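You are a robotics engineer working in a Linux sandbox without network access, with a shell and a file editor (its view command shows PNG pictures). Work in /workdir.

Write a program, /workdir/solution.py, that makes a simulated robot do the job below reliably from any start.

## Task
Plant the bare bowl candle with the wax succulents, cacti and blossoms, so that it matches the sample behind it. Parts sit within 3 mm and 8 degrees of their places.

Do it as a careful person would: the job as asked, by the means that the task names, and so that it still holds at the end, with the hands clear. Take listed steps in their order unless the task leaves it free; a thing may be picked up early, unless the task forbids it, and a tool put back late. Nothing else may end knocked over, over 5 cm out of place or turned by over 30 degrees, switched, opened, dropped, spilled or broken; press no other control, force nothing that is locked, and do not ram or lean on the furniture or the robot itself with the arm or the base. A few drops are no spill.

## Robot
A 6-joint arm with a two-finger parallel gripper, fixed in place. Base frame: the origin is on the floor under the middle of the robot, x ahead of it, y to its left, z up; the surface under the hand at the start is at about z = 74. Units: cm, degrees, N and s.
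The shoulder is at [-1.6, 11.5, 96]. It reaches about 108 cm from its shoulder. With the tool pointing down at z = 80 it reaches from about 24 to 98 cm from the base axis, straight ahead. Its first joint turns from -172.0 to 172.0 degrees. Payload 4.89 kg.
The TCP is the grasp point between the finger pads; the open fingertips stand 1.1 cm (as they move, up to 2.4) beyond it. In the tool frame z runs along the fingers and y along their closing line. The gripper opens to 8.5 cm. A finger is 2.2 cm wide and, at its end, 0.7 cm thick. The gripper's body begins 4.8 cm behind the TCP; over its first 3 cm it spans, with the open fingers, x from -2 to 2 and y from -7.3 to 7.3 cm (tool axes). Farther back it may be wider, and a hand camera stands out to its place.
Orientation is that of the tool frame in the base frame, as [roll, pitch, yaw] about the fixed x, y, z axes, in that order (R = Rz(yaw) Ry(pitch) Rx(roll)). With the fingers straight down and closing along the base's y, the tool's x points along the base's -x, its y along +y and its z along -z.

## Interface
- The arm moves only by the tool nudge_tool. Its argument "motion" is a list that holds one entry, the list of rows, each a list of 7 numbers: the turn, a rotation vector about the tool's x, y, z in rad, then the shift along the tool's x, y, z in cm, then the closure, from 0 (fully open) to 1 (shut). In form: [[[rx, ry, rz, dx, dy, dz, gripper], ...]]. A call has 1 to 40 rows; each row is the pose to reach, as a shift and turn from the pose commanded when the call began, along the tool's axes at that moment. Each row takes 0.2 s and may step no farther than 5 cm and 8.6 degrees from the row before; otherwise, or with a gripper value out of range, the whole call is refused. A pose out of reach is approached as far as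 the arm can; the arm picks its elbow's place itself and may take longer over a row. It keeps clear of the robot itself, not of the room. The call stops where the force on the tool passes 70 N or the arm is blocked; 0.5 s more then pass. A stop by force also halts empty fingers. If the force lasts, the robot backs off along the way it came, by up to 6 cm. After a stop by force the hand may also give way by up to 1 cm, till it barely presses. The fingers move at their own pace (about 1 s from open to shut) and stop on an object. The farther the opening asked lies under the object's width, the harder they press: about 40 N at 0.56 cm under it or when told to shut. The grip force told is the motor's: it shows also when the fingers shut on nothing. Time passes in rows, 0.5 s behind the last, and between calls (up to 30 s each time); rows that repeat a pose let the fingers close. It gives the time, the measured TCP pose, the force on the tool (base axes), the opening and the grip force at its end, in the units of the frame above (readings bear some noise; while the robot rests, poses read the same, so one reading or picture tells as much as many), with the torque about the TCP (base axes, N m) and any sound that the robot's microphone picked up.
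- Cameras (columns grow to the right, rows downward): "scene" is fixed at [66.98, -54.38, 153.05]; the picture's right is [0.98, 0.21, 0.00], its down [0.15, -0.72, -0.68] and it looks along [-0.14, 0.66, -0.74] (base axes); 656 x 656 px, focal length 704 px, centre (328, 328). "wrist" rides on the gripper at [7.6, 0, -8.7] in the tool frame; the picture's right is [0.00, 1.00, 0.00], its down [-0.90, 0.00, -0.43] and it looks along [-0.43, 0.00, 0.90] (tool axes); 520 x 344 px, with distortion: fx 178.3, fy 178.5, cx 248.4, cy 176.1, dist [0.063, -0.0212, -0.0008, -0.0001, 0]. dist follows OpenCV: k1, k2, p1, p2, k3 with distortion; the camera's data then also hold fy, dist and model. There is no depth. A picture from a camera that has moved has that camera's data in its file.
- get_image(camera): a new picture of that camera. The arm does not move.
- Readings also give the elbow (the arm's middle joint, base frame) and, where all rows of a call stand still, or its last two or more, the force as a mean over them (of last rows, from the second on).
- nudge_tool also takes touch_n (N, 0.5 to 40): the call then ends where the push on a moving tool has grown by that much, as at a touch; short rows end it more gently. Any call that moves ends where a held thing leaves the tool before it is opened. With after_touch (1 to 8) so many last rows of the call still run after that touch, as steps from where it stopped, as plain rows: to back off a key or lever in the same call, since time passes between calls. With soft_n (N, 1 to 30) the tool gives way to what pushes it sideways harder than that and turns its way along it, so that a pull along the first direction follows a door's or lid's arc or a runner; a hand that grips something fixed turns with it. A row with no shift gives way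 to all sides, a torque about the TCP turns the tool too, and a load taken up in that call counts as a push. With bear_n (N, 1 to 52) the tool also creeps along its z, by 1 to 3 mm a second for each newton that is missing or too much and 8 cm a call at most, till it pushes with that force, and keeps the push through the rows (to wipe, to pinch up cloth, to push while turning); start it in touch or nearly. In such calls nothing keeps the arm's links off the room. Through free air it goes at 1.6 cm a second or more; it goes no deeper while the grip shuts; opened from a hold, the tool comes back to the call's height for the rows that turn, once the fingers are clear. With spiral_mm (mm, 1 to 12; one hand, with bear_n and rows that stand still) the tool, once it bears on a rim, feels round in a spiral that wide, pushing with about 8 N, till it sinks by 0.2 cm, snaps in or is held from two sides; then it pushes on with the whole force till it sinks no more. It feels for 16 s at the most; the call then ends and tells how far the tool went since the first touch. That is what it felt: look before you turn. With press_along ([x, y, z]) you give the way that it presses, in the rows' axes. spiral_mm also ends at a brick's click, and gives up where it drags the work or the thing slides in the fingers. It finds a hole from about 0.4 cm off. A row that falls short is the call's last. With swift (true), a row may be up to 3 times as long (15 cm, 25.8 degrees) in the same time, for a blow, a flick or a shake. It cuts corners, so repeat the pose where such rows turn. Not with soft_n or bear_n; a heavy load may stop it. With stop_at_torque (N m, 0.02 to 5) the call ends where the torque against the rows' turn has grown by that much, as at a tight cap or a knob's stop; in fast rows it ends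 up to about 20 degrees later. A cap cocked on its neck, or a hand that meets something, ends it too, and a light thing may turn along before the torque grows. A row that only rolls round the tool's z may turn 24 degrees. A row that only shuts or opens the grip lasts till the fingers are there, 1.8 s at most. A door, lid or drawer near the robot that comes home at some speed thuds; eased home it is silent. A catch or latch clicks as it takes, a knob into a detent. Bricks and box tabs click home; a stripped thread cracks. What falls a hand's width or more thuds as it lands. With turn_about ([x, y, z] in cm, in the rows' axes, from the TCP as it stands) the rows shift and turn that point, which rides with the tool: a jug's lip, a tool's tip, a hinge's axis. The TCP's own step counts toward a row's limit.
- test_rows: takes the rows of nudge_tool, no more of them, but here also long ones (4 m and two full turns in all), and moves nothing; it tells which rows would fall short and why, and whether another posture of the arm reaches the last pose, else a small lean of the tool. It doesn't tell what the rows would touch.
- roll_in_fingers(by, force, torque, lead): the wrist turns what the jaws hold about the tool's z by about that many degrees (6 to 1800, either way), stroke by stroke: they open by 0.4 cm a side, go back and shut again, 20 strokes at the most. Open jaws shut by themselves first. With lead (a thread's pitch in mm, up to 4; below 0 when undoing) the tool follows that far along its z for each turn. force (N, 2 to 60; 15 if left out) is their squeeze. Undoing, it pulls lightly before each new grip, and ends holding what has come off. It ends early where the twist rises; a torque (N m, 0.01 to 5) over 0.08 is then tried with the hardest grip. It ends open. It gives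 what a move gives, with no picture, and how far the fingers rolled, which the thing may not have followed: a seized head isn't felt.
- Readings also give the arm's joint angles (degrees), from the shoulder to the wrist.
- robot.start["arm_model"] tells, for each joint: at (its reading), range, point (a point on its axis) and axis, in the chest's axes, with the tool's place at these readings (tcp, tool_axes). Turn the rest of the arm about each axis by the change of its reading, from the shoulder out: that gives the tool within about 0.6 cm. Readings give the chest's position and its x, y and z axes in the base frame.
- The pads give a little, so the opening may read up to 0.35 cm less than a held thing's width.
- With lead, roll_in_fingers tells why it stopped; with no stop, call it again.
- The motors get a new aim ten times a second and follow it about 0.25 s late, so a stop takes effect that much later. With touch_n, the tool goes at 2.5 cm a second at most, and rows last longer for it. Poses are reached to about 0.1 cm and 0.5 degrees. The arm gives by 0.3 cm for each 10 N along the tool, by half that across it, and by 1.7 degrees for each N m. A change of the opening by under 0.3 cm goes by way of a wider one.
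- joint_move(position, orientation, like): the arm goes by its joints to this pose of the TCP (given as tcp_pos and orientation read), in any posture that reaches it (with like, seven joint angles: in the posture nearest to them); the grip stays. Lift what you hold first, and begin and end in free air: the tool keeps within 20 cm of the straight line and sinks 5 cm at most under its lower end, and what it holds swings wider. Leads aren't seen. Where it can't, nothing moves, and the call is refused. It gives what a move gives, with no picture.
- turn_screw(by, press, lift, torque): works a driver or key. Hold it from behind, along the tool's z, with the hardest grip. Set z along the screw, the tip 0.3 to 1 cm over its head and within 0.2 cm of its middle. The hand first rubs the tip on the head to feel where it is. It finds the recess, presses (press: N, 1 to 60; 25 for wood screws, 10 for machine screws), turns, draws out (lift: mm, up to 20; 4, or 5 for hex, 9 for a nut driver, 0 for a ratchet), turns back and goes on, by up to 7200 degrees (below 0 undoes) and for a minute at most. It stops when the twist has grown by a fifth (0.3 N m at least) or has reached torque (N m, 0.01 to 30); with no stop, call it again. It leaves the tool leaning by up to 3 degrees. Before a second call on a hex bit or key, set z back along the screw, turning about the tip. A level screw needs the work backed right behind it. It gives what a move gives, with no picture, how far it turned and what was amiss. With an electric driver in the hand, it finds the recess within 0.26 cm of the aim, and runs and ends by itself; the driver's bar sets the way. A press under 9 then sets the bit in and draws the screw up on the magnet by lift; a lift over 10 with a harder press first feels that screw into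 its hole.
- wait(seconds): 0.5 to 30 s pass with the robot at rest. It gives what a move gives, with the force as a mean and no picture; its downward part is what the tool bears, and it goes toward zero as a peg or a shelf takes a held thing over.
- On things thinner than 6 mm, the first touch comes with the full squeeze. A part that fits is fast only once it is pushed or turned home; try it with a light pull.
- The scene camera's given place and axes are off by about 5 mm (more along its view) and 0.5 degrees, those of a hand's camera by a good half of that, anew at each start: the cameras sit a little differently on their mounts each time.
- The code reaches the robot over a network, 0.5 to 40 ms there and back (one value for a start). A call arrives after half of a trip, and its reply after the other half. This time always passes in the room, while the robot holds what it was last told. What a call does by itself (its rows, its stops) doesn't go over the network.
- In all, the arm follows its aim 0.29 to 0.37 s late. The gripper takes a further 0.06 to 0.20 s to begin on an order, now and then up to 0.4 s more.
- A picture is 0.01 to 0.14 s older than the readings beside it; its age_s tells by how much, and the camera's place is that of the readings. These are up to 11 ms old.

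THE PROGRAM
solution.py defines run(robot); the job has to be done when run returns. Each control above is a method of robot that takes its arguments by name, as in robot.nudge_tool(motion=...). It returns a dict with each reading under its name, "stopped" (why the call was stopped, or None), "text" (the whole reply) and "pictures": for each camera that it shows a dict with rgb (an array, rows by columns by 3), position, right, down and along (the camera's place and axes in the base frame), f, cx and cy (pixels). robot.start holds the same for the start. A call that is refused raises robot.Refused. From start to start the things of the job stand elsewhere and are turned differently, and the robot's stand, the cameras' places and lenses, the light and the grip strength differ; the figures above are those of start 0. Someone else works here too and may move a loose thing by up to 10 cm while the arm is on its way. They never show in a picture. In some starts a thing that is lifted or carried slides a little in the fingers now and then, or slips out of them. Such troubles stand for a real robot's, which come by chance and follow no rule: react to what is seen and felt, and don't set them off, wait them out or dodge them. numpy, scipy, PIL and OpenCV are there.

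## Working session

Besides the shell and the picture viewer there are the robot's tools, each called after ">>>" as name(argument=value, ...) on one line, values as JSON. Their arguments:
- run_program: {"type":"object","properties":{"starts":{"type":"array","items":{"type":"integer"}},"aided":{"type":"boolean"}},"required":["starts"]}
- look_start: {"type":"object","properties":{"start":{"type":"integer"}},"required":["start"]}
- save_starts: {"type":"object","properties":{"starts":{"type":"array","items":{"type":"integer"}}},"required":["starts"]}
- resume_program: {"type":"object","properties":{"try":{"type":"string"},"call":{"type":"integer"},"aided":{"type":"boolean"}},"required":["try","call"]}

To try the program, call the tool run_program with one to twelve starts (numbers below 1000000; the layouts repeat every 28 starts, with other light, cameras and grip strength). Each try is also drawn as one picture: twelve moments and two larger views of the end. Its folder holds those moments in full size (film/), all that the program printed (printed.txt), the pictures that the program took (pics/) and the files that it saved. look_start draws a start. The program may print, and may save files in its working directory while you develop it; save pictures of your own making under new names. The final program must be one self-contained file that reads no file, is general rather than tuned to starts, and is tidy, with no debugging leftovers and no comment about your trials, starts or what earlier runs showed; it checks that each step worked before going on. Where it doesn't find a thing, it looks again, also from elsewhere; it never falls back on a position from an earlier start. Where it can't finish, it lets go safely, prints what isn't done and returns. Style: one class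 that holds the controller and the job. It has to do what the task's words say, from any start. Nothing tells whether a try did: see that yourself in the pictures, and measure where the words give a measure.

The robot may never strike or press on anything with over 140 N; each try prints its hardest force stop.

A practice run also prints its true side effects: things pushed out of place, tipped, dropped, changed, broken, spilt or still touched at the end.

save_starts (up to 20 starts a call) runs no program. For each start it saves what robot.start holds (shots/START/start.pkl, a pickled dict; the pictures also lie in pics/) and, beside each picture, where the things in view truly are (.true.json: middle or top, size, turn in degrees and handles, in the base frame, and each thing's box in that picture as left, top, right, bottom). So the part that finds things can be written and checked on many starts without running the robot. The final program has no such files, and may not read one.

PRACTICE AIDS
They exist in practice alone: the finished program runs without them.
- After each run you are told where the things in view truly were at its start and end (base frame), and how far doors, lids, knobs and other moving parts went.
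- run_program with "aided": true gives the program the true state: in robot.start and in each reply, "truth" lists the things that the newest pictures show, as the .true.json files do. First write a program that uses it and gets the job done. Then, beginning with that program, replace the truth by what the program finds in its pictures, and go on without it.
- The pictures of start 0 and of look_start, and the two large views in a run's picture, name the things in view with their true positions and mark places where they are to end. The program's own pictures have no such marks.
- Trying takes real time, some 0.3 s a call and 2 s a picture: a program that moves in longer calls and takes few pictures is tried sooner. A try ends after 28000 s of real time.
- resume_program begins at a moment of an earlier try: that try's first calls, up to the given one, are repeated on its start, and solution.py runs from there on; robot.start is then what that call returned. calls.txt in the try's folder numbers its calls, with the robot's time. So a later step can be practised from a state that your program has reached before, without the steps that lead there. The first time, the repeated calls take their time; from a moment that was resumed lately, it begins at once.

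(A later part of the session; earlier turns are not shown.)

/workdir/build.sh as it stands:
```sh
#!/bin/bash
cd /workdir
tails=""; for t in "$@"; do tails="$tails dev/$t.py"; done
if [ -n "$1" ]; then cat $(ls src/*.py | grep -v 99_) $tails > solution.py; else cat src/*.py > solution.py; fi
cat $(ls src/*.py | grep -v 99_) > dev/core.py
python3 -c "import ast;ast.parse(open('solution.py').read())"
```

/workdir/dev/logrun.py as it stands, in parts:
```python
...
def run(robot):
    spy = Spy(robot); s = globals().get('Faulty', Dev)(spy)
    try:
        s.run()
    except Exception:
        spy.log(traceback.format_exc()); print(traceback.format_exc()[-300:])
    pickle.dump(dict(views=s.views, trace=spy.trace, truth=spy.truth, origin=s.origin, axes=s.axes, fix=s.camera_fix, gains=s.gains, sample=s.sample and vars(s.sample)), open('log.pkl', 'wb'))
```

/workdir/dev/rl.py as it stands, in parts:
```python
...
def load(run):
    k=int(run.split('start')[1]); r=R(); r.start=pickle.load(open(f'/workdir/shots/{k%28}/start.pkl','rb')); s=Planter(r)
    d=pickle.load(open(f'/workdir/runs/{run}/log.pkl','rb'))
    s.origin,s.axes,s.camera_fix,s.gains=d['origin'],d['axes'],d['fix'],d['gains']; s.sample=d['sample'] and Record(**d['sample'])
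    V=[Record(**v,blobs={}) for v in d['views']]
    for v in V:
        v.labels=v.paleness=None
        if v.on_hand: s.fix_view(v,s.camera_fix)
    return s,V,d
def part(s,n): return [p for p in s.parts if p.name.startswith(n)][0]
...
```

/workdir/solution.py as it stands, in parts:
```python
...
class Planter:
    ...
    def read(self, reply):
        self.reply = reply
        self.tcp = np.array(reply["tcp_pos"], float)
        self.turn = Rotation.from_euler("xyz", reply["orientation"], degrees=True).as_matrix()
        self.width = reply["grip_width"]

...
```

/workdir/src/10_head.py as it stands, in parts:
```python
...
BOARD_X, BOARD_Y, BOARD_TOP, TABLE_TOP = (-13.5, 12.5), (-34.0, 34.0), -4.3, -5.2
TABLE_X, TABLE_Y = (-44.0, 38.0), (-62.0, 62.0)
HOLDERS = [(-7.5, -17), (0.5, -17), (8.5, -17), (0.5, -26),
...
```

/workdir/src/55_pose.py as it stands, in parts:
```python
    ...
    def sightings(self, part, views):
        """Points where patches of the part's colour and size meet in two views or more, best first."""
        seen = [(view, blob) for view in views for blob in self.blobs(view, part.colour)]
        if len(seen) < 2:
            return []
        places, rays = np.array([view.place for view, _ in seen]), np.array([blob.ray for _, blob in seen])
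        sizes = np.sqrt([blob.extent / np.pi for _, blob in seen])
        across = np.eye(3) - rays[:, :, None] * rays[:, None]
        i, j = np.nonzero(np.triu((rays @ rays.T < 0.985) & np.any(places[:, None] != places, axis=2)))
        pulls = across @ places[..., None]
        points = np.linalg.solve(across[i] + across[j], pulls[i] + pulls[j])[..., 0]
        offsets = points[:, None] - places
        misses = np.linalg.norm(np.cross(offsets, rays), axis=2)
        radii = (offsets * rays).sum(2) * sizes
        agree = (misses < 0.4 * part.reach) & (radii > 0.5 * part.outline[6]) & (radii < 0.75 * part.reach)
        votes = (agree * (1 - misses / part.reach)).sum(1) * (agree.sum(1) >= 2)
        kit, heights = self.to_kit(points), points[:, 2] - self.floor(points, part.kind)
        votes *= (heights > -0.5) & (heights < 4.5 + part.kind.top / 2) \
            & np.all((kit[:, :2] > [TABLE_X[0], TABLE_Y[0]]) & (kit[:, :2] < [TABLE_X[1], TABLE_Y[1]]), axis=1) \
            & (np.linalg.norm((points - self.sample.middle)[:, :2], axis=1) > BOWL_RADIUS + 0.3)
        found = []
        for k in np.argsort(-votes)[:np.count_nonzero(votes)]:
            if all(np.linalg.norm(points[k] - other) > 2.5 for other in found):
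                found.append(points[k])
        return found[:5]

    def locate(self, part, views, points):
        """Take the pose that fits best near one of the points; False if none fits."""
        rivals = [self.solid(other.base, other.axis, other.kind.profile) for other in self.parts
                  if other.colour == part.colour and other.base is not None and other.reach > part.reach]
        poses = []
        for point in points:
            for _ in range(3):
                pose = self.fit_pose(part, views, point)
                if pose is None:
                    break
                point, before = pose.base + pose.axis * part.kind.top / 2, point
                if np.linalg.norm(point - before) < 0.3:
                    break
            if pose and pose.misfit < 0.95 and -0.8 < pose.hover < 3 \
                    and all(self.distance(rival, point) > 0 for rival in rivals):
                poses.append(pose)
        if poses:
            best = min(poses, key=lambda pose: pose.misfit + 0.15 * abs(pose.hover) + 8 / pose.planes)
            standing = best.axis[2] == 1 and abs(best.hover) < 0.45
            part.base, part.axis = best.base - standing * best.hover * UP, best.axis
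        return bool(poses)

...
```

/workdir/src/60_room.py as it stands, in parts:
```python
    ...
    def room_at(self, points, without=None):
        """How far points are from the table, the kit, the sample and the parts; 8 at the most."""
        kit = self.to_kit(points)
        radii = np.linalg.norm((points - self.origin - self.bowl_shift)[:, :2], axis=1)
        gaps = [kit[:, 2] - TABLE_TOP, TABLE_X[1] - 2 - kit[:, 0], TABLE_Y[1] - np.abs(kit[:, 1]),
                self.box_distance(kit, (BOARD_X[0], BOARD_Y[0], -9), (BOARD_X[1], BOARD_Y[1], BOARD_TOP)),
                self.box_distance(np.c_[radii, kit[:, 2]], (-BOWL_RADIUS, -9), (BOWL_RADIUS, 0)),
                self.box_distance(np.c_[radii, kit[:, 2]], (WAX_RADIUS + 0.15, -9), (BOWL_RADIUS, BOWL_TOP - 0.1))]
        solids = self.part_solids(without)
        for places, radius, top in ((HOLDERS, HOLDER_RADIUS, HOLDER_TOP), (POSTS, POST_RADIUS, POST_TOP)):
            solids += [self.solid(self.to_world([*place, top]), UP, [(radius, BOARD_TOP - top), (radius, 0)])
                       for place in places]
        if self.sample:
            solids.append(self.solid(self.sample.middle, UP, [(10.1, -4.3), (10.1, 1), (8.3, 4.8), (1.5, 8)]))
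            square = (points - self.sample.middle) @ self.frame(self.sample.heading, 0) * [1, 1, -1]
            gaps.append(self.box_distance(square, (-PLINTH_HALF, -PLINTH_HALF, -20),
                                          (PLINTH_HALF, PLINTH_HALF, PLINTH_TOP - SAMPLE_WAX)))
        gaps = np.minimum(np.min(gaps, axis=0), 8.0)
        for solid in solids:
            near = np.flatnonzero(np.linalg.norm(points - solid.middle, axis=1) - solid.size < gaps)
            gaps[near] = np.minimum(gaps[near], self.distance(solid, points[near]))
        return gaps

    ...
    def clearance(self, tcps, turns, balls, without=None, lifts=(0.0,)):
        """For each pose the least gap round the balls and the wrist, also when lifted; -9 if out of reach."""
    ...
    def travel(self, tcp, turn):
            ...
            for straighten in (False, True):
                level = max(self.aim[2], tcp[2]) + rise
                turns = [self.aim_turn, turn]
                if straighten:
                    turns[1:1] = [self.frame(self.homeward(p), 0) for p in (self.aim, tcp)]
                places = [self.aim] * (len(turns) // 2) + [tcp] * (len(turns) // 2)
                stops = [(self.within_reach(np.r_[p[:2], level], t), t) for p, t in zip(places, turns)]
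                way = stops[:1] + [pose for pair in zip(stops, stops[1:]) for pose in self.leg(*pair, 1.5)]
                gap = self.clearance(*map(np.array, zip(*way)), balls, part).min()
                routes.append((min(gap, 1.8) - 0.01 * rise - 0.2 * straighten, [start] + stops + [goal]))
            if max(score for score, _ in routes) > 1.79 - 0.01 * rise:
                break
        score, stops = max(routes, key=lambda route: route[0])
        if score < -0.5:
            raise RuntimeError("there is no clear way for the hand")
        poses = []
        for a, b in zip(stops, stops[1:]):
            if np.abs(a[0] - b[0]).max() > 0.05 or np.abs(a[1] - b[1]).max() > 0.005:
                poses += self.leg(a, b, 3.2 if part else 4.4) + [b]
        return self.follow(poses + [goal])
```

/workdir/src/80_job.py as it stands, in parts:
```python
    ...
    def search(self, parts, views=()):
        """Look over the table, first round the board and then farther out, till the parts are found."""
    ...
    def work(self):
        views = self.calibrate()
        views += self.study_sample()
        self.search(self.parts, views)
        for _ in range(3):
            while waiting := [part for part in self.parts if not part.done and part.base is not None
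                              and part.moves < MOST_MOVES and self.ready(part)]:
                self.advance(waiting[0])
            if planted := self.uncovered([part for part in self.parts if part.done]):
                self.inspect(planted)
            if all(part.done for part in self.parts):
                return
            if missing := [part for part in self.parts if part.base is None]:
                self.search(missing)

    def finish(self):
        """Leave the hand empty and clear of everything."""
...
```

```bash
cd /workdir
grep -A22 "FAULT drop" runs/013_start116/log.txt | cut -c1-140 | grep -E "put|PUT|seen pink bl"; echo real slides:; for d in runs/013_*; do awk -v d=$d '/FAULT slide/{f=1} /pick/{f=0} /grip SLID|GRIP BAD|left the tool/&&!f{print d, substr($0,1,120)}' $d/log.txt; done
python3 - <<'E'
def sub(p,a,b):
    s=open(p).read(); assert s.count(a)==1,(p,a,s.count(a)); open(p,'w').write(s.replace(a,b))
p='src/60_room.py'
sub(p,'TABLE_X[1] - 2 - kit[:, 0]','TABLE_X[1] - kit[:, 0]')
sub('src/10_head.py','(-44.0, 38.0)','(-44.0, 37.0)')
sub('src/55_pose.py','(kit[:, :2] < [TABLE_X[1], TABLE_Y[1]])','(kit[:, :2] < [TABLE_X[1] + 2, TABLE_Y[1]])')
sub(p,'''                gap = self.clearance(*map(np.array, zip(*way)), balls, part).min()
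                routes.append((min(gap, 1.8) - 0.01 * rise - 0.2 * straighten, [start] + stops + [goal]))
            if max(score for score, _ in routes) > 1.79 - 0.01 * rise:
                break
        score, stops = max(routes, key=lambda route: route[0])
        if score < -0.5:
            raise RuntimeError("there is no clear way for the hand")
        poses = []
        for a, b in zip(stops, stops[1:]):
''','''                lack = 1.8 - np.minimum(self.clearance(*map(np.array, zip(*way)), balls, part), 1.8)
                routes.append(Record(stops=[start] + stops + [goal], gap=1.8 - lack.max(),
                                     cost=lack.max() + 0.5 * lack.mean() + 0.01 * rise + 0.2 * straighten))
            route = min(routes, key=lambda route: route.cost)
            if route.cost < 0.01 * (rise + 1):
                break
        if route.gap < min(self.clearance(*map(np.array, zip(start, goal)), balls, part).min(), 0) - 0.5:
            raise RuntimeError("there is no clear way for the hand")
        poses = []
        for a, b in zip(route.stops, route.stops[1:]):
''')
p='src/80_job.py'
sub(p,'''        for _ in range(3):
            while waiting''','''        for _ in range(3):
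            for _ in range(2):
                if missing := [part for part in self.parts if part.base is None]:
                    self.search(missing)
            while waiting''')
sub(p,'''                return
            if missing := [part for part in self.parts if part.base is None]:
                self.search(missing)
''','''                return
''')
p='dev/logrun.py'
sub(p,"    pickle.dump(dict(views=s.views,","    for v in s.views: v['rgb'] = cv2.imencode('.webp', v['rgb'], [cv2.IMWRITE_WEBP_QUALITY, 101])[1] if len(s.views) < 150 else cv2.imencode('.jpg', v['rgb'], [cv2.IMWRITE_JPEG_QUALITY, 98, cv2.IMWRITE_JPEG_SAMPLING_FACTOR, cv2.IMWRITE_JPEG_SAMPLING_FACTOR_444])[1]\n    pickle.dump(dict(views=s.views,")
sub('dev/rl.py',"        v.labels=v.paleness=None\n","        v.labels=v.paleness=None\n        if v.rgb.ndim<3: v.rgb=cv2.imdecode(v.rgb,1)\n")
E
./build.sh && python3 -c "
import solution,cv2,numpy as np
a=(np.random.rand(50,50,3)*255).astype('uint8'); print((cv2.imdecode(cv2.imencode('.webp',a,[cv2.IMWRITE_WEBP_QUALITY,101])[1],1)==a).all(), cv2.IMWRITE_JPEG_SAMPLING_FACTOR_444)"; tail -8 solution.py
```

```text
 249   413   PUT FAILED seat lean -0 gap 0.59 tilt 0 err [0.6, -1.85, 1.46] true tilt 180
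 265   439 seen pink blossom [8.06, 18.93, -4.3] tilt 0 err [0.13, 0.03, 0.06] true tilt 180
 282   472   put seat lean -0 gap 0.15 tilt 0 err [0.14, -0.0, -0.04] true tilt 180
 310   517   put seat lean -0 gap 0.38 tilt 0 err [0.01, -0.03, -0.04] true tilt 0
real slides:
runs/013_start134  235   396    stopped: stopped in row 13: the held thing left the tool; the commanded pose is now the measured one
runs/013_start134  504   844   grip SLID u -0.24 cost 0.20 w 2.37 inhand [0.01, 0.04, -0.3] tilt 0
runs/013_start137  277   451   grip SLID u 0.24 cost 0.60 w 2.55 inhand [0.14, 0.02, -0.08] tilt 0
True 1118481
            except (RuntimeError, self.robot.Refused) as error:
                print(f"Stopped: {error}")
        undone = [part.name for part in self.parts if not part.done]
        print("Not planted: " + ", ".join(undone) if undone else "All parts are planted as in the sample.")


def run(robot):
    Planter(robot).run()
```

```bash
cd /workdir && wc -l src/*.py solution.py && ls runs | tail -30
```

```text
    35 src/10_head.py
    49 src/20_parts.py
   143 src/30_arm.py
   174 src/40_camera.py
    72 src/50_colour.py
   193 src/55_pose.py
   115 src/60_room.py
   127 src/70_plan.py
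   322 src/80_job.py
     4 src/99_run.py
  1234 solution.py
  2468 total
009_start3
010_start4
011_start0
011_start12
011_start14
011_start16
011_start20
011_start23
011_start26
011_start3
012_start1
012_start10
012_start11
012_start13
012_start15
012_start17
012_start2
012_start5
012_start6
012_start7
012_start8
012_start9
013_start116
013_start130
013_start131
013_start133
013_start134
013_start136
013_start137
013_start139
```

>>> run_program(starts=[199,200,202,210,214,215,216,217,218,220,221,223])

```text
start 199: the program ran to its end; ended at 812 s after 456 calls; force stops 0; side effects: none; picture: runs/014_start199/film.png
truly, at the start (base frame, cm): green wax succulent middle [75.2, 21.5, 77.1], turned -45.0 degrees; purple wax succulent middle [51.1, 45.5, 77.0], turned -45.0 degrees; teal wax succulent middle [83.8, 21.5, 76.6], turned 113.0 degrees; pink wax ball cactus middle [35.3, 42.5, 77.9], turned -24.0 degrees; yellow wax succulent middle [46.3, 42.5, 76.2], turned -9.0 degrees; orange wax ball cactus middle [81.1, 2.8, 77.0], turned -167.0 degrees; red wax succulent middle [52.1, 50.6, 76.7], turned -84.0 degrees; blue wax succulent middle [72.1, 19.7, 76.8], turned 21.0 degrees; green wax column cactus middle [38.1, 49.5, 76.4], turned -109.0 degrees; pink wax blossom middle [56.8, 51.1, 76.7], turned -45.0 degrees; white wax blossom middle [75.9, 9.4, 76.7], turned -45.0 degrees; bare bowl candle middle [62.8, 33.1, 77.3], turned -45.0 degrees; bowl candle board middle [62.4, 32.7, 75.4], turned -45.0 degrees
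truly, at the end (base frame, cm): green wax succulent middle [60.2, 26.9, 79.8], turned -29.0 degrees; purple wax succulent middle [65.3, 26.9, 79.7], turned -120.0 degrees; teal wax succulent middle [68.9, 30.6, 79.7], turned -16.0 degrees; pink wax ball cactus middle [68.8, 35.6, 81.0], turned -25.0 degrees; yellow wax succulent middle [65.2, 39.2, 79.7], turned -30.0 degrees; orange wax ball cactus middle [60.2, 39.1, 81.0], turned 156.0 degrees; red wax succulent middle [56.6, 35.5, 79.8], turned -31.0 degrees; blue wax succulent middle [56.7, 30.5, 79.8], turned -33.0 degrees; green wax column cactus middle [62.8, 33.1, 82.6], turned -101.0 degrees; pink wax blossom middle [62.9, 33.1, 85.9], turned -38.0 degrees; white wax blossom middle [68.8, 35.5, 82.7], turned -38.0 degrees; bare bowl candle middle [62.8, 33.0, 77.3], turned -45.0 degrees; bowl candle board middle [62.4, 32.7, 75.4], turned -45.0 degrees
All parts are planted as in the sample.

start 200: the program ran to its end; ended at 500 s after 301 calls; force stops 0; side effects: none; picture: runs/014_start200/film.png
truly, at the start (base frame, cm): green wax succulent middle [63.3, -23.0, 77.1], turned -90.0 degrees; purple wax succulent middle [63.3, 11.0, 77.0], turned -90.0 degrees; teal wax succulent middle [63.3, -32.0, 77.0], turned -90.0 degrees; pink wax ball cactus middle [77.4, 27.4, 77.0], turned -166.0 degrees; yellow wax succulent middle [55.3, 11.0, 77.0], turned -90.0 degrees; orange wax ball cactus middle [55.0, -38.9, 77.9], turned 91.0 degrees; red wax succulent middle [71.3, 20.0, 77.1], turned -90.0 degrees; blue wax succulent middle [55.3, -23.0, 77.1], turned -90.0 degrees; green wax column cactus middle [67.0, 29.3, 78.6], turned -115.0 degrees; pink wax blossom middle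 [71.3, 11.0, 76.7], turned -90.0 degrees; white wax blossom middle [55.3, -32.0, 76.7], turned -90.0 degrees
truly, at the end (base frame, cm): green wax succulent middle [56.4, -8.3, 79.8], turned -76.0 degrees; purple wax succulent middle [59.9, -12.0, 79.7], turned -150.0 degrees; teal wax succulent middle [64.9, -12.1, 79.7], turned -106.0 degrees; pink wax ball cactus middle [68.5, -8.6, 81.0], turned -148.0 degrees; yellow wax succulent middle [68.7, -3.6, 79.7], turned -61.0 degrees; orange wax ball cactus middle [65.1, 0.1, 81.0], turned -180.0 degrees; red wax succulent middle [60.1, 0.2, 79.8], turned -120.0 degrees; blue wax succulent middle [56.5, -3.2, 79.8], turned -120.0 degrees; green wax column cactus middle [62.5, -6.0, 82.6], turned -153.0 degrees; pink wax blossom middle [62.5, -6.0, 85.9], turned -112.0 degrees; white wax blossom middle [68.5, -8.7, 82.7], turned -96.0 degrees; bare bowl candle middle [62.5, -5.9, 77.3], turned -91.0 degrees; bowl candle board middle [62.3, -6.0, 75.4], turned -90.0 degrees
All parts are planted as in the sample.

start 202: the program ran to its end; ended at 597 s after 358 calls; force stops 0; side effects: none; picture: runs/014_start202/film.png
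truly, at the start (base frame, cm): green wax succulent middle [63.3, -13.0, 77.1], turned -90.0 degrees; purple wax succulent middle [60.5, 20.7, 76.2], turned -76.0 degrees; teal wax succulent middle [63.3, -22.0, 77.0], turned -90.0 degrees; pink wax ball cactus middle [47.2, 24.8, 77.0], turned -36.0 degrees; yellow wax succulent middle [55.3, 21.0, 77.0], turned -90.0 degrees; orange wax ball cactus middle [74.7, -19.8, 77.9], turned 114.0 degrees; red wax succulent middle [69.5, 23.3, 76.7], turned 92.0 degrees; blue wax succulent middle [55.3, -13.0, 77.1], turned -90.0 degrees; green wax column cactus middle [63.9, 39.3, 78.6], turned -23.0 degrees; pink wax blossom middle [71.4, 21.0, 76.7], turned -71.0 degrees; white wax blossom middle [55.3, -22.0, 76.7], turned -90.0 degrees
truly, at the end (base frame, cm): green wax succulent middle [56.7, 1.4, 79.8], turned -60.0 degrees; purple wax succulent middle [60.3, -2.2, 79.7], turned -112.0 degrees; teal wax succulent middle [65.3, -2.2, 79.7], turned -106.0 degrees; pink wax ball cactus middle [68.9, 1.4, 81.0], turned 9.0 degrees; yellow wax succulent middle [68.9, 6.4, 79.7], turned -90.0 degrees; orange wax ball cactus middle [65.4, 10.0, 81.0], turned 144.0 degrees; red wax succulent middle [60.3, 10.1, 79.8], turned 133.0 degrees; blue wax succulent middle [56.7, 6.5, 79.8], turned -105.0 degrees; green wax column cactus middle [62.8, 3.9, 82.6], turned -64.0 degrees; pink wax blossom middle [62.7, 3.9, 85.9], turned -80.0 degrees; white wax blossom middle [68.8, 1.3, 82.7], turned -80.0 degrees; bare bowl candle middle [62.8, 4.0, 77.3], turned -90.0 degrees; bowl candle board middle [62.3, 4.0, 75.4], turned -90.0 degrees
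All parts are planted as in the sample.

start 210: the program ran to its end; ended at 636 s after 385 calls; force stops 0; side effects: none; picture: runs/014_start210/film.png
truly, at the start (base frame, cm): green wax succulent middle [68.3, -28.0, 77.1], turned -90.0 degrees; purple wax succulent middle [68.3, 6.0, 77.0], turned -90.0 degrees; teal wax succulent middle [68.3, -37.0, 77.0], turned -90.0 degrees; pink wax ball cactus middle [85.8, 16.5, 77.0], turned -140.0 degrees; yellow wax succulent middle [60.3, 6.0, 77.0], turned -90.0 degrees; orange wax ball cactus middle [81.0, -28.6, 77.0], turned 4.0 degrees; red wax succulent middle [74.6, 11.1, 76.7], turned 31.0 degrees; blue wax succulent middle [65.8, -22.4, 76.7], turned -55.0 degrees; green wax column cactus middle [64.8, 19.7, 76.4], turned -58.0 degrees; pink wax blossom middle [76.3, 6.0, 76.7], turned -90.0 degrees; white wax blossom middle [60.3, -37.0, 76.7], turned -90.0 degrees; bare bowl candle middle [67.8, -11.0, 77.3], turned -90.0 degrees; bowl candle board middle [67.3, -11.0, 75.4], turned -90.0 degrees
truly, at the end (base frame, cm): green wax succulent middle [61.7, -13.5, 79.8], turned -59.0 degrees; purple wax succulent middle [65.4, -17.0, 79.7], turned -15.0 degrees; teal wax succulent middle [70.4, -17.1, 79.7], turned -90.0 degrees; pink wax ball cactus middle [73.9, -13.5, 81.0], turned -138.0 degrees; yellow wax succulent middle [73.9, -8.4, 79.7], turned -59.0 degrees; orange wax ball cactus middle [70.4, -4.9, 81.0], turned 23.0 degrees; red wax succulent middle [65.3, -4.9, 79.8], turned -74.0 degrees; blue wax succulent middle [61.8, -8.5, 79.8], turned 124.0 degrees; green wax column cactus middle [67.8, -10.9, 82.6], turned -155.0 degrees; pink wax blossom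 middle [67.8, -10.9, 85.9], turned -129.0 degrees; white wax blossom middle [73.9, -13.6, 82.7], turned -67.0 degrees; bare bowl candle middle [67.8, -11.0, 77.3], turned -90.0 degrees; bowl candle board middle [67.3, -11.0, 75.4], turned -90.0 degrees
All parts are planted as in the sample.

start 214: the program ran to its end; ended at 535 s after 334 calls; force stops 0; side effects: none; picture: runs/014_start214/film.png
truly, at the start (base frame, cm): green wax succulent middle [68.3, -3.0, 77.1], turned -90.0 degrees; purple wax succulent middle [68.3, 31.0, 77.0], turned -90.0 degrees; teal wax succulent middle [68.3, -12.0, 77.0], turned -90.0 degrees; pink wax ball cactus middle [48.8, 29.4, 75.7], turned -58.0 degrees; yellow wax succulent middle [60.3, 31.0, 77.0], turned -90.0 degrees; orange wax ball cactus middle [75.2, -13.6, 77.9], turned 68.0 degrees; red wax succulent middle [76.3, 40.0, 77.1], turned -90.0 degrees; blue wax succulent middle [60.3, -3.0, 77.1], turned -90.0 degrees; green wax column cactus middle [80.8, 33.9, 78.6], turned 106.0 degrees; pink wax blossom middle [76.3, 31.0, 76.7], turned -90.0 degrees; white wax blossom middle [60.3, -12.0, 76.7], turned -90.0 degrees
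truly, at the end (base frame, cm): green wax succulent middle [61.7, 11.5, 79.8], turned -75.0 degrees; purple wax succulent middle [65.3, 7.9, 79.7], turned -179.0 degrees; teal wax succulent middle [70.4, 7.9, 79.7], turned -119.0 degrees; pink wax ball cactus middle [73.9, 11.5, 81.0], turned -105.0 degrees; yellow wax succulent middle [73.9, 16.6, 79.7], turned -105.0 degrees; orange wax ball cactus middle [70.4, 20.1, 81.0], turned 83.0 degrees; red wax succulent middle [65.3, 20.1, 79.8], turned -150.0 degrees; blue wax succulent middle [61.7, 16.5, 79.8], turned -41.0 degrees; green wax column cactus middle [67.8, 14.0, 82.6], turned 92.0 degrees; pink wax blossom middle [67.8, 14.0, 85.9], turned -105.0 degrees; white wax blossom middle [73.9, 11.4, 82.7], turned -74.0 degrees; bare bowl candle middle [67.8, 14.0, 77.3], turned -90.0 degrees; bowl candle board middle [67.3, 14.0, 75.4], turned -90.0 degrees
All parts are planted as in the sample.

start 215: the program ran to its end; ended at 507 s after 317 calls; force stops 0; side effects: none; picture: runs/014_start215/film.png
truly, at the start (base frame, cm): green wax succulent middle [68.3, -23.0, 77.1], turned -90.0 degrees; purple wax succulent middle [68.3, 11.0, 77.0], turned -90.0 degrees; teal wax succulent middle [68.3, -32.0, 77.0], turned -90.0 degrees; pink wax ball cactus middle [54.6, 26.2, 77.9], turned -37.0 degrees; yellow wax succulent middle [57.5, 11.8, 76.2], turned 106.0 degrees; orange wax ball cactus middle [51.4, -23.5, 77.0], turned 83.0 degrees; red wax succulent middle [76.3, 20.0, 77.1], turned -90.0 degrees; blue wax succulent middle [60.3, -23.0, 77.1], turned -90.0 degrees; green wax column cactus middle [84.7, 10.2, 78.6], turned 66.0 degrees; pink wax blossom middle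 [76.3, 11.0, 76.7], turned -90.0 degrees; white wax blossom middle [60.3, -32.0, 76.7], turned -90.0 degrees
truly, at the end (base frame, cm): green wax succulent middle [61.7, -8.6, 79.8], turned -76.0 degrees; purple wax succulent middle [65.3, -12.1, 79.7], turned -83.0 degrees; teal wax succulent middle [70.4, -12.1, 79.7], turned -121.0 degrees; pink wax ball cactus middle [73.9, -8.5, 81.0], turned -1.0 degrees; yellow wax succulent middle [73.9, -3.4, 79.7], turned 135.0 degrees; orange wax ball cactus middle [70.4, 0.1, 81.0], turned 88.0 degrees; red wax succulent middle [65.3, 0.1, 79.8], turned -120.0 degrees; blue wax succulent middle [61.7, -3.5, 79.8], turned -75.0 degrees; green wax column cactus middle [67.8, -6.0, 82.6], turned 46.0 degrees; pink wax blossom middle [67.8, -6.0, 85.9], turned -112.0 degrees; white wax blossom middle [73.8, -8.5, 82.7], turned -95.0 degrees; bare bowl candle middle [67.8, -6.0, 77.3], turned -90.0 degrees; bowl candle board middle [67.3, -6.0, 75.4], turned -90.0 degrees
All parts are planted as in the sample.

start 216: the program ran to its end; ended at 713 s after 420 calls; force stops 0; side effects: none; picture: runs/014_start216/film.png
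truly, at the start (base frame, cm): green wax succulent middle [71.3, 2.8, 76.8], turned -99.0 degrees; purple wax succulent middle [68.3, 31.0, 77.0], turned -90.0 degrees; teal wax succulent middle [68.3, -12.0, 77.0], turned -90.0 degrees; pink wax ball cactus middle [84.5, 41.3, 77.0], turned 63.0 degrees; yellow wax succulent middle [60.3, 31.0, 77.0], turned -90.0 degrees; orange wax ball cactus middle [61.0, -21.3, 77.0], turned 159.0 degrees; red wax succulent middle [74.9, 33.7, 76.9], turned 7.0 degrees; blue wax succulent middle [60.3, -3.0, 77.1], turned -90.0 degrees; green wax column cactus middle [52.6, 37.3, 78.6], turned -14.0 degrees; pink wax blossom middle [76.3, 30.9, 76.7], turned -91.0 degrees; white wax blossom middle [60.3, -12.0, 76.7], turned -90.0 degrees; bare bowl candle middle [67.8, 14.0, 77.3], turned -90.0 degrees; bowl candle board middle [67.3, 14.0, 75.4], turned -90.0 degrees
truly, at the end (base frame, cm): green wax succulent middle [61.8, 11.4, 79.8], turned 44.0 degrees; purple wax succulent middle [65.3, 7.8, 79.7], turned -180.0 degrees; teal wax succulent middle [70.4, 7.9, 79.7], turned -119.0 degrees; pink wax ball cactus middle [73.9, 11.4, 81.0], turned 92.0 degrees; yellow wax succulent middle [74.0, 16.5, 79.7], turned -105.0 degrees; orange wax ball cactus middle [70.4, 20.1, 81.0], turned -168.0 degrees; red wax succulent middle [65.3, 20.1, 79.8], turned -45.0 degrees; blue wax succulent middle [61.7, 16.5, 79.8], turned -57.0 degrees; green wax column cactus middle [67.9, 14.0, 82.6], turned -44.0 degrees; pink wax blossom middle [67.9, 13.9, 85.9], turned -92.0 degrees; white wax blossom middle [73.9, 11.3, 82.7], turned -106.0 degrees; bare bowl candle middle [67.8, 14.0, 77.3], turned -90.0 degrees; bowl candle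 board middle [67.3, 14.0, 75.4], turned -90.0 degrees
All parts are planted as in the sample.

start 217: the program ran to its end; ended at 685 s after 430 calls; force stops 0; side effects: none; picture: runs/014_start217/film.png
truly, at the start (base frame, cm): green wax succulent middle [72.6, -23.4, 76.7], turned -6.0 degrees; purple wax succulent middle [68.3, 16.0, 77.0], turned -90.0 degrees; teal wax succulent middle [68.3, -27.0, 77.0], turned -90.0 degrees; pink wax ball cactus middle [65.5, 33.4, 77.0], turned 21.0 degrees; yellow wax succulent middle [60.3, 16.0, 77.0], turned -90.0 degrees; orange wax ball cactus middle [62.3, -34.1, 77.9], turned 97.0 degrees; red wax succulent middle [85.4, 29.9, 75.9], turned -32.0 degrees; blue wax succulent middle [60.3, -18.0, 77.1], turned -90.0 degrees; green wax column cactus middle [85.2, 21.2, 78.6], turned 2.0 degrees; pink wax blossom middle [76.3, 16.0, 76.7], turned -90.0 degrees; white wax blossom middle [60.3, -27.0, 76.7], turned -90.0 degrees; bare bowl candle middle [67.8, -1.0, 77.3], turned -90.0 degrees; bowl candle board middle [67.3, -1.0, 75.4], turned -90.0 degrees; sample bowl candle middle [92.8, -5.3, 81.7], turned -91.0 degrees
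truly, at the end (base frame, cm): green wax succulent middle [61.7, -3.5, 79.8], turned 121.0 degrees; purple wax succulent middle [65.3, -7.0, 79.7], turned -60.0 degrees; teal wax succulent middle [70.3, -7.1, 79.7], turned -120.0 degrees; pink wax ball cactus middle [73.9, -3.6, 81.0], turned -37.0 degrees; yellow wax succulent middle [73.9, 1.5, 79.7], turned -120.0 degrees; orange wax ball cactus middle [70.3, 5.1, 81.0], turned -174.0 degrees; red wax succulent middle [65.3, 5.1, 79.8], turned 151.0 degrees; blue wax succulent middle [61.7, 1.5, 79.8], turned -90.0 degrees; green wax column cactus middle [67.8, -1.0, 82.6], turned -9.0 degrees; pink wax blossom middle [67.9, -1.1, 85.9], turned -78.0 degrees; white wax blossom middle [73.9, -3.6, 82.7], turned -79.0 degrees; bare bowl candle middle [67.8, -1.0, 77.3], turned -90.0 degrees; bowl candle board middle [67.3, -1.0, 75.4], turned -90.0 degrees
All parts are planted as in the sample.

start 218: the program ran to its end; ended at 506 s after 314 calls; force stops 0; side effects: none; picture: runs/014_start218/film.png
truly, at the start (base frame, cm): green wax succulent middle [73.3, -23.0, 77.1], turned -90.0 degrees; purple wax succulent middle [73.3, 11.0, 77.0], turned -90.0 degrees; teal wax succulent middle [73.3, -32.0, 77.0], turned -90.0 degrees; pink wax ball cactus middle [68.7, 29.1, 77.0], turned -110.0 degrees; yellow wax succulent middle [66.7, 10.1, 77.0], turned -173.0 degrees; orange wax ball cactus middle [90.1, -24.6, 77.0], turned -50.0 degrees; red wax succulent middle [81.3, 20.0, 77.1], turned -90.0 degrees; blue wax succulent middle [65.3, -23.0, 77.1], turned -90.0 degrees; green wax column cactus middle [86.4, 20.4, 78.6], turned 177.0 degrees; pink wax blossom middle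 [81.3, 11.0, 76.7], turned -90.0 degrees; white wax blossom middle [65.3, -32.0, 76.7], turned -90.0 degrees
truly, at the end (base frame, cm): green wax succulent middle [66.7, -8.4, 79.8], turned -76.0 degrees; purple wax succulent middle [70.3, -12.0, 79.7], turned -14.0 degrees; teal wax succulent middle [75.4, -12.1, 79.7], turned -120.0 degrees; pink wax ball cactus middle [78.9, -8.4, 81.0], turned -80.0 degrees; yellow wax succulent middle [78.9, -3.4, 79.7], turned -142.0 degrees; orange wax ball cactus middle [75.4, 0.1, 81.0], turned -29.0 degrees; red wax succulent middle [70.3, 0.2, 79.8], turned -135.0 degrees; blue wax succulent middle [66.7, -3.4, 79.8], turned -75.0 degrees; green wax column cactus middle [72.8, -6.0, 82.6], turned 166.0 degrees; pink wax blossom middle [72.7, -6.0, 85.9], turned -101.0 degrees; white wax blossom middle [78.9, -8.5, 82.7], turned -89.0 degrees; bare bowl candle middle [72.8, -6.0, 77.3], turned -90.0 degrees; bowl candle board middle [72.3, -6.0, 75.4], turned -90.0 degrees
All parts are planted as in the sample.

start 220: the program ran to its end; ended at 583 s after 358 calls; force stops 0; side effects: none; picture: runs/014_start220/film.png
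truly, at the start (base frame, cm): green wax succulent middle [64.1, -15.8, 76.2], turned 81.0 degrees; purple wax succulent middle [63.3, 21.0, 77.0], turned -90.0 degrees; teal wax succulent middle [63.3, -22.0, 77.0], turned -90.0 degrees; pink wax ball cactus middle [53.1, 35.6, 77.9], turned 28.0 degrees; yellow wax succulent middle [55.3, 21.0, 77.0], turned -90.0 degrees; orange wax ball cactus middle [47.2, -17.8, 77.0], turned 74.0 degrees; red wax succulent middle [78.3, 34.7, 75.8], turned -10.0 degrees; blue wax succulent middle [55.3, -13.0, 77.1], turned -90.0 degrees; green wax column cactus middle [76.6, 24.6, 78.6], turned 60.0 degrees; pink wax blossom middle [71.3, 21.0, 76.7], turned -90.0 degrees; white wax blossom middle [55.3, -22.0, 76.7], turned -90.0 degrees
truly, at the end (base frame, cm): green wax succulent middle [56.7, 1.5, 79.8], turned -180.0 degrees; purple wax succulent middle [60.3, -2.1, 79.7], turned -45.0 degrees; teal wax succulent middle [65.3, -2.1, 79.7], turned -107.0 degrees; pink wax ball cactus middle [68.9, 1.4, 81.0], turned -46.0 degrees; yellow wax succulent middle [68.9, 6.5, 79.7], turned -103.0 degrees; orange wax ball cactus middle [65.3, 10.1, 81.0], turned 119.0 degrees; red wax succulent middle [60.3, 10.1, 79.8], turned 150.0 degrees; blue wax succulent middle [56.7, 6.5, 79.8], turned -105.0 degrees; green wax column cactus middle [62.9, 4.0, 82.6], turned 34.0 degrees; pink wax blossom middle [62.8, 3.9, 85.9], turned -101.0 degrees; white wax blossom middle [69.0, 1.3, 82.7], turned -73.0 degrees; bare bowl candle middle [62.8, 4.0, 77.3], turned -90.0 degrees; bowl candle board middle [62.3, 4.0, 75.4], turned -90.0 degrees
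All parts are planted as in the sample.

start 221: the program ran to its end; ended at 538 s after 320 calls; force stops 0; side effects: none; picture: runs/014_start221/film.png
truly, at the start (base frame, cm): green wax succulent middle [73.3, -18.0, 77.1], turned -90.0 degrees; purple wax succulent middle [73.3, 16.0, 77.0], turned -90.0 degrees; teal wax succulent middle [73.3, -27.0, 77.0], turned -90.0 degrees; pink wax ball cactus middle [64.1, 28.5, 77.9], turned 17.0 degrees; yellow wax succulent middle [65.3, 16.0, 77.0], turned -90.0 degrees; orange wax ball cactus middle [56.9, -18.5, 77.0], turned 16.0 degrees; red wax succulent middle [79.4, 22.5, 76.7], turned -109.0 degrees; blue wax succulent middle [63.0, -16.6, 76.2], turned -116.0 degrees; green wax column cactus middle [57.8, 9.2, 78.6], turned -112.0 degrees; pink wax blossom middle [81.3, 16.0, 76.7], turned -90.0 degrees; white wax blossom middle [65.3, -27.0, 76.7], turned -90.0 degrees
truly, at the end (base frame, cm): green wax succulent middle [66.7, -3.4, 79.8], turned -58.0 degrees; purple wax succulent middle [70.4, -6.9, 79.7], turned -126.0 degrees; teal wax succulent middle [75.3, -6.8, 79.7], turned -119.0 degrees; pink wax ball cactus middle [78.9, -3.1, 81.0], turned 31.0 degrees; yellow wax succulent middle [78.8, 1.9, 79.7], turned -104.0 degrees; orange wax ball cactus middle [75.2, 5.4, 81.0], turned 6.0 degrees; red wax succulent middle [70.1, 5.3, 79.8], turned 150.0 degrees; blue wax succulent middle [66.6, 1.6, 79.8], turned -133.0 degrees; green wax column cactus middle [72.8, -0.7, 82.6], turned -123.0 degrees; pink wax blossom middle [72.8, -0.7, 85.9], turned -80.0 degrees; white wax blossom middle [78.9, -3.2, 82.7], turned -85.0 degrees; bare bowl candle middle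 [72.7, -0.7, 77.3], turned -89.0 degrees; bowl candle board middle [72.3, -1.0, 75.4], turned -90.0 degrees
All parts are planted as in the sample.

start 223: the program ran to its end; ended at 625 s after 393 calls; force stops 0; side effects: none; picture: runs/014_start223/film.png
truly, at the start (base frame, cm): green wax succulent middle [63.3, -13.0, 77.1], turned -90.0 degrees; purple wax succulent middle [65.5, 19.2, 76.2], turned 41.0 degrees; teal wax succulent middle [63.3, -22.0, 77.0], turned -90.0 degrees; pink wax ball cactus middle [66.5, 36.6, 77.9], turned 53.0 degrees; yellow wax succulent middle [55.3, 21.0, 77.0], turned -90.0 degrees; orange wax ball cactus middle [74.9, -12.7, 77.9], turned -3.0 degrees; red wax succulent middle [71.3, 30.0, 77.1], turned -90.0 degrees; blue wax succulent middle [55.3, -13.0, 77.1], turned -90.0 degrees; green wax column cactus middle [80.7, 26.3, 78.6], turned -142.0 degrees; pink wax blossom middle [71.3, 21.0, 76.7], turned -90.0 degrees; white wax blossom middle [55.3, -22.0, 76.7], turned -90.0 degrees; bare bowl candle middle [62.8, 4.0, 77.3], turned -90.0 degrees; bowl candle board middle [62.3, 4.0, 75.4], turned -90.0 degrees
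truly, at the end (base frame, cm): green wax succulent middle [56.7, 1.5, 79.8], turned -60.0 degrees; purple wax succulent middle [60.3, -2.1, 79.7], turned -90.0 degrees; teal wax succulent middle [65.3, -2.1, 79.7], turned -105.0 degrees; pink wax ball cactus middle [68.9, 1.4, 81.0], turned -179.0 degrees; yellow wax succulent middle [68.9, 6.5, 79.7], turned -120.0 degrees; orange wax ball cactus middle [65.3, 10.1, 81.0], turned 42.0 degrees; red wax succulent middle [60.3, 10.1, 79.8], turned -118.0 degrees; blue wax succulent middle [56.7, 6.5, 79.8], turned -105.0 degrees; green wax column cactus middle [62.9, 4.0, 82.6], turned -168.0 degrees; pink wax blossom middle [62.8, 4.0, 85.9], turned -85.0 degrees; white wax blossom middle [68.9, 1.3, 82.7], turned -84.0 degrees; bare bowl candle middle [62.8, 4.0, 77.3], turned -90.0 degrees; bowl candle board middle [62.3, 4.0, 75.4], turned -90.0 degrees
All parts are planted as in the sample.
```

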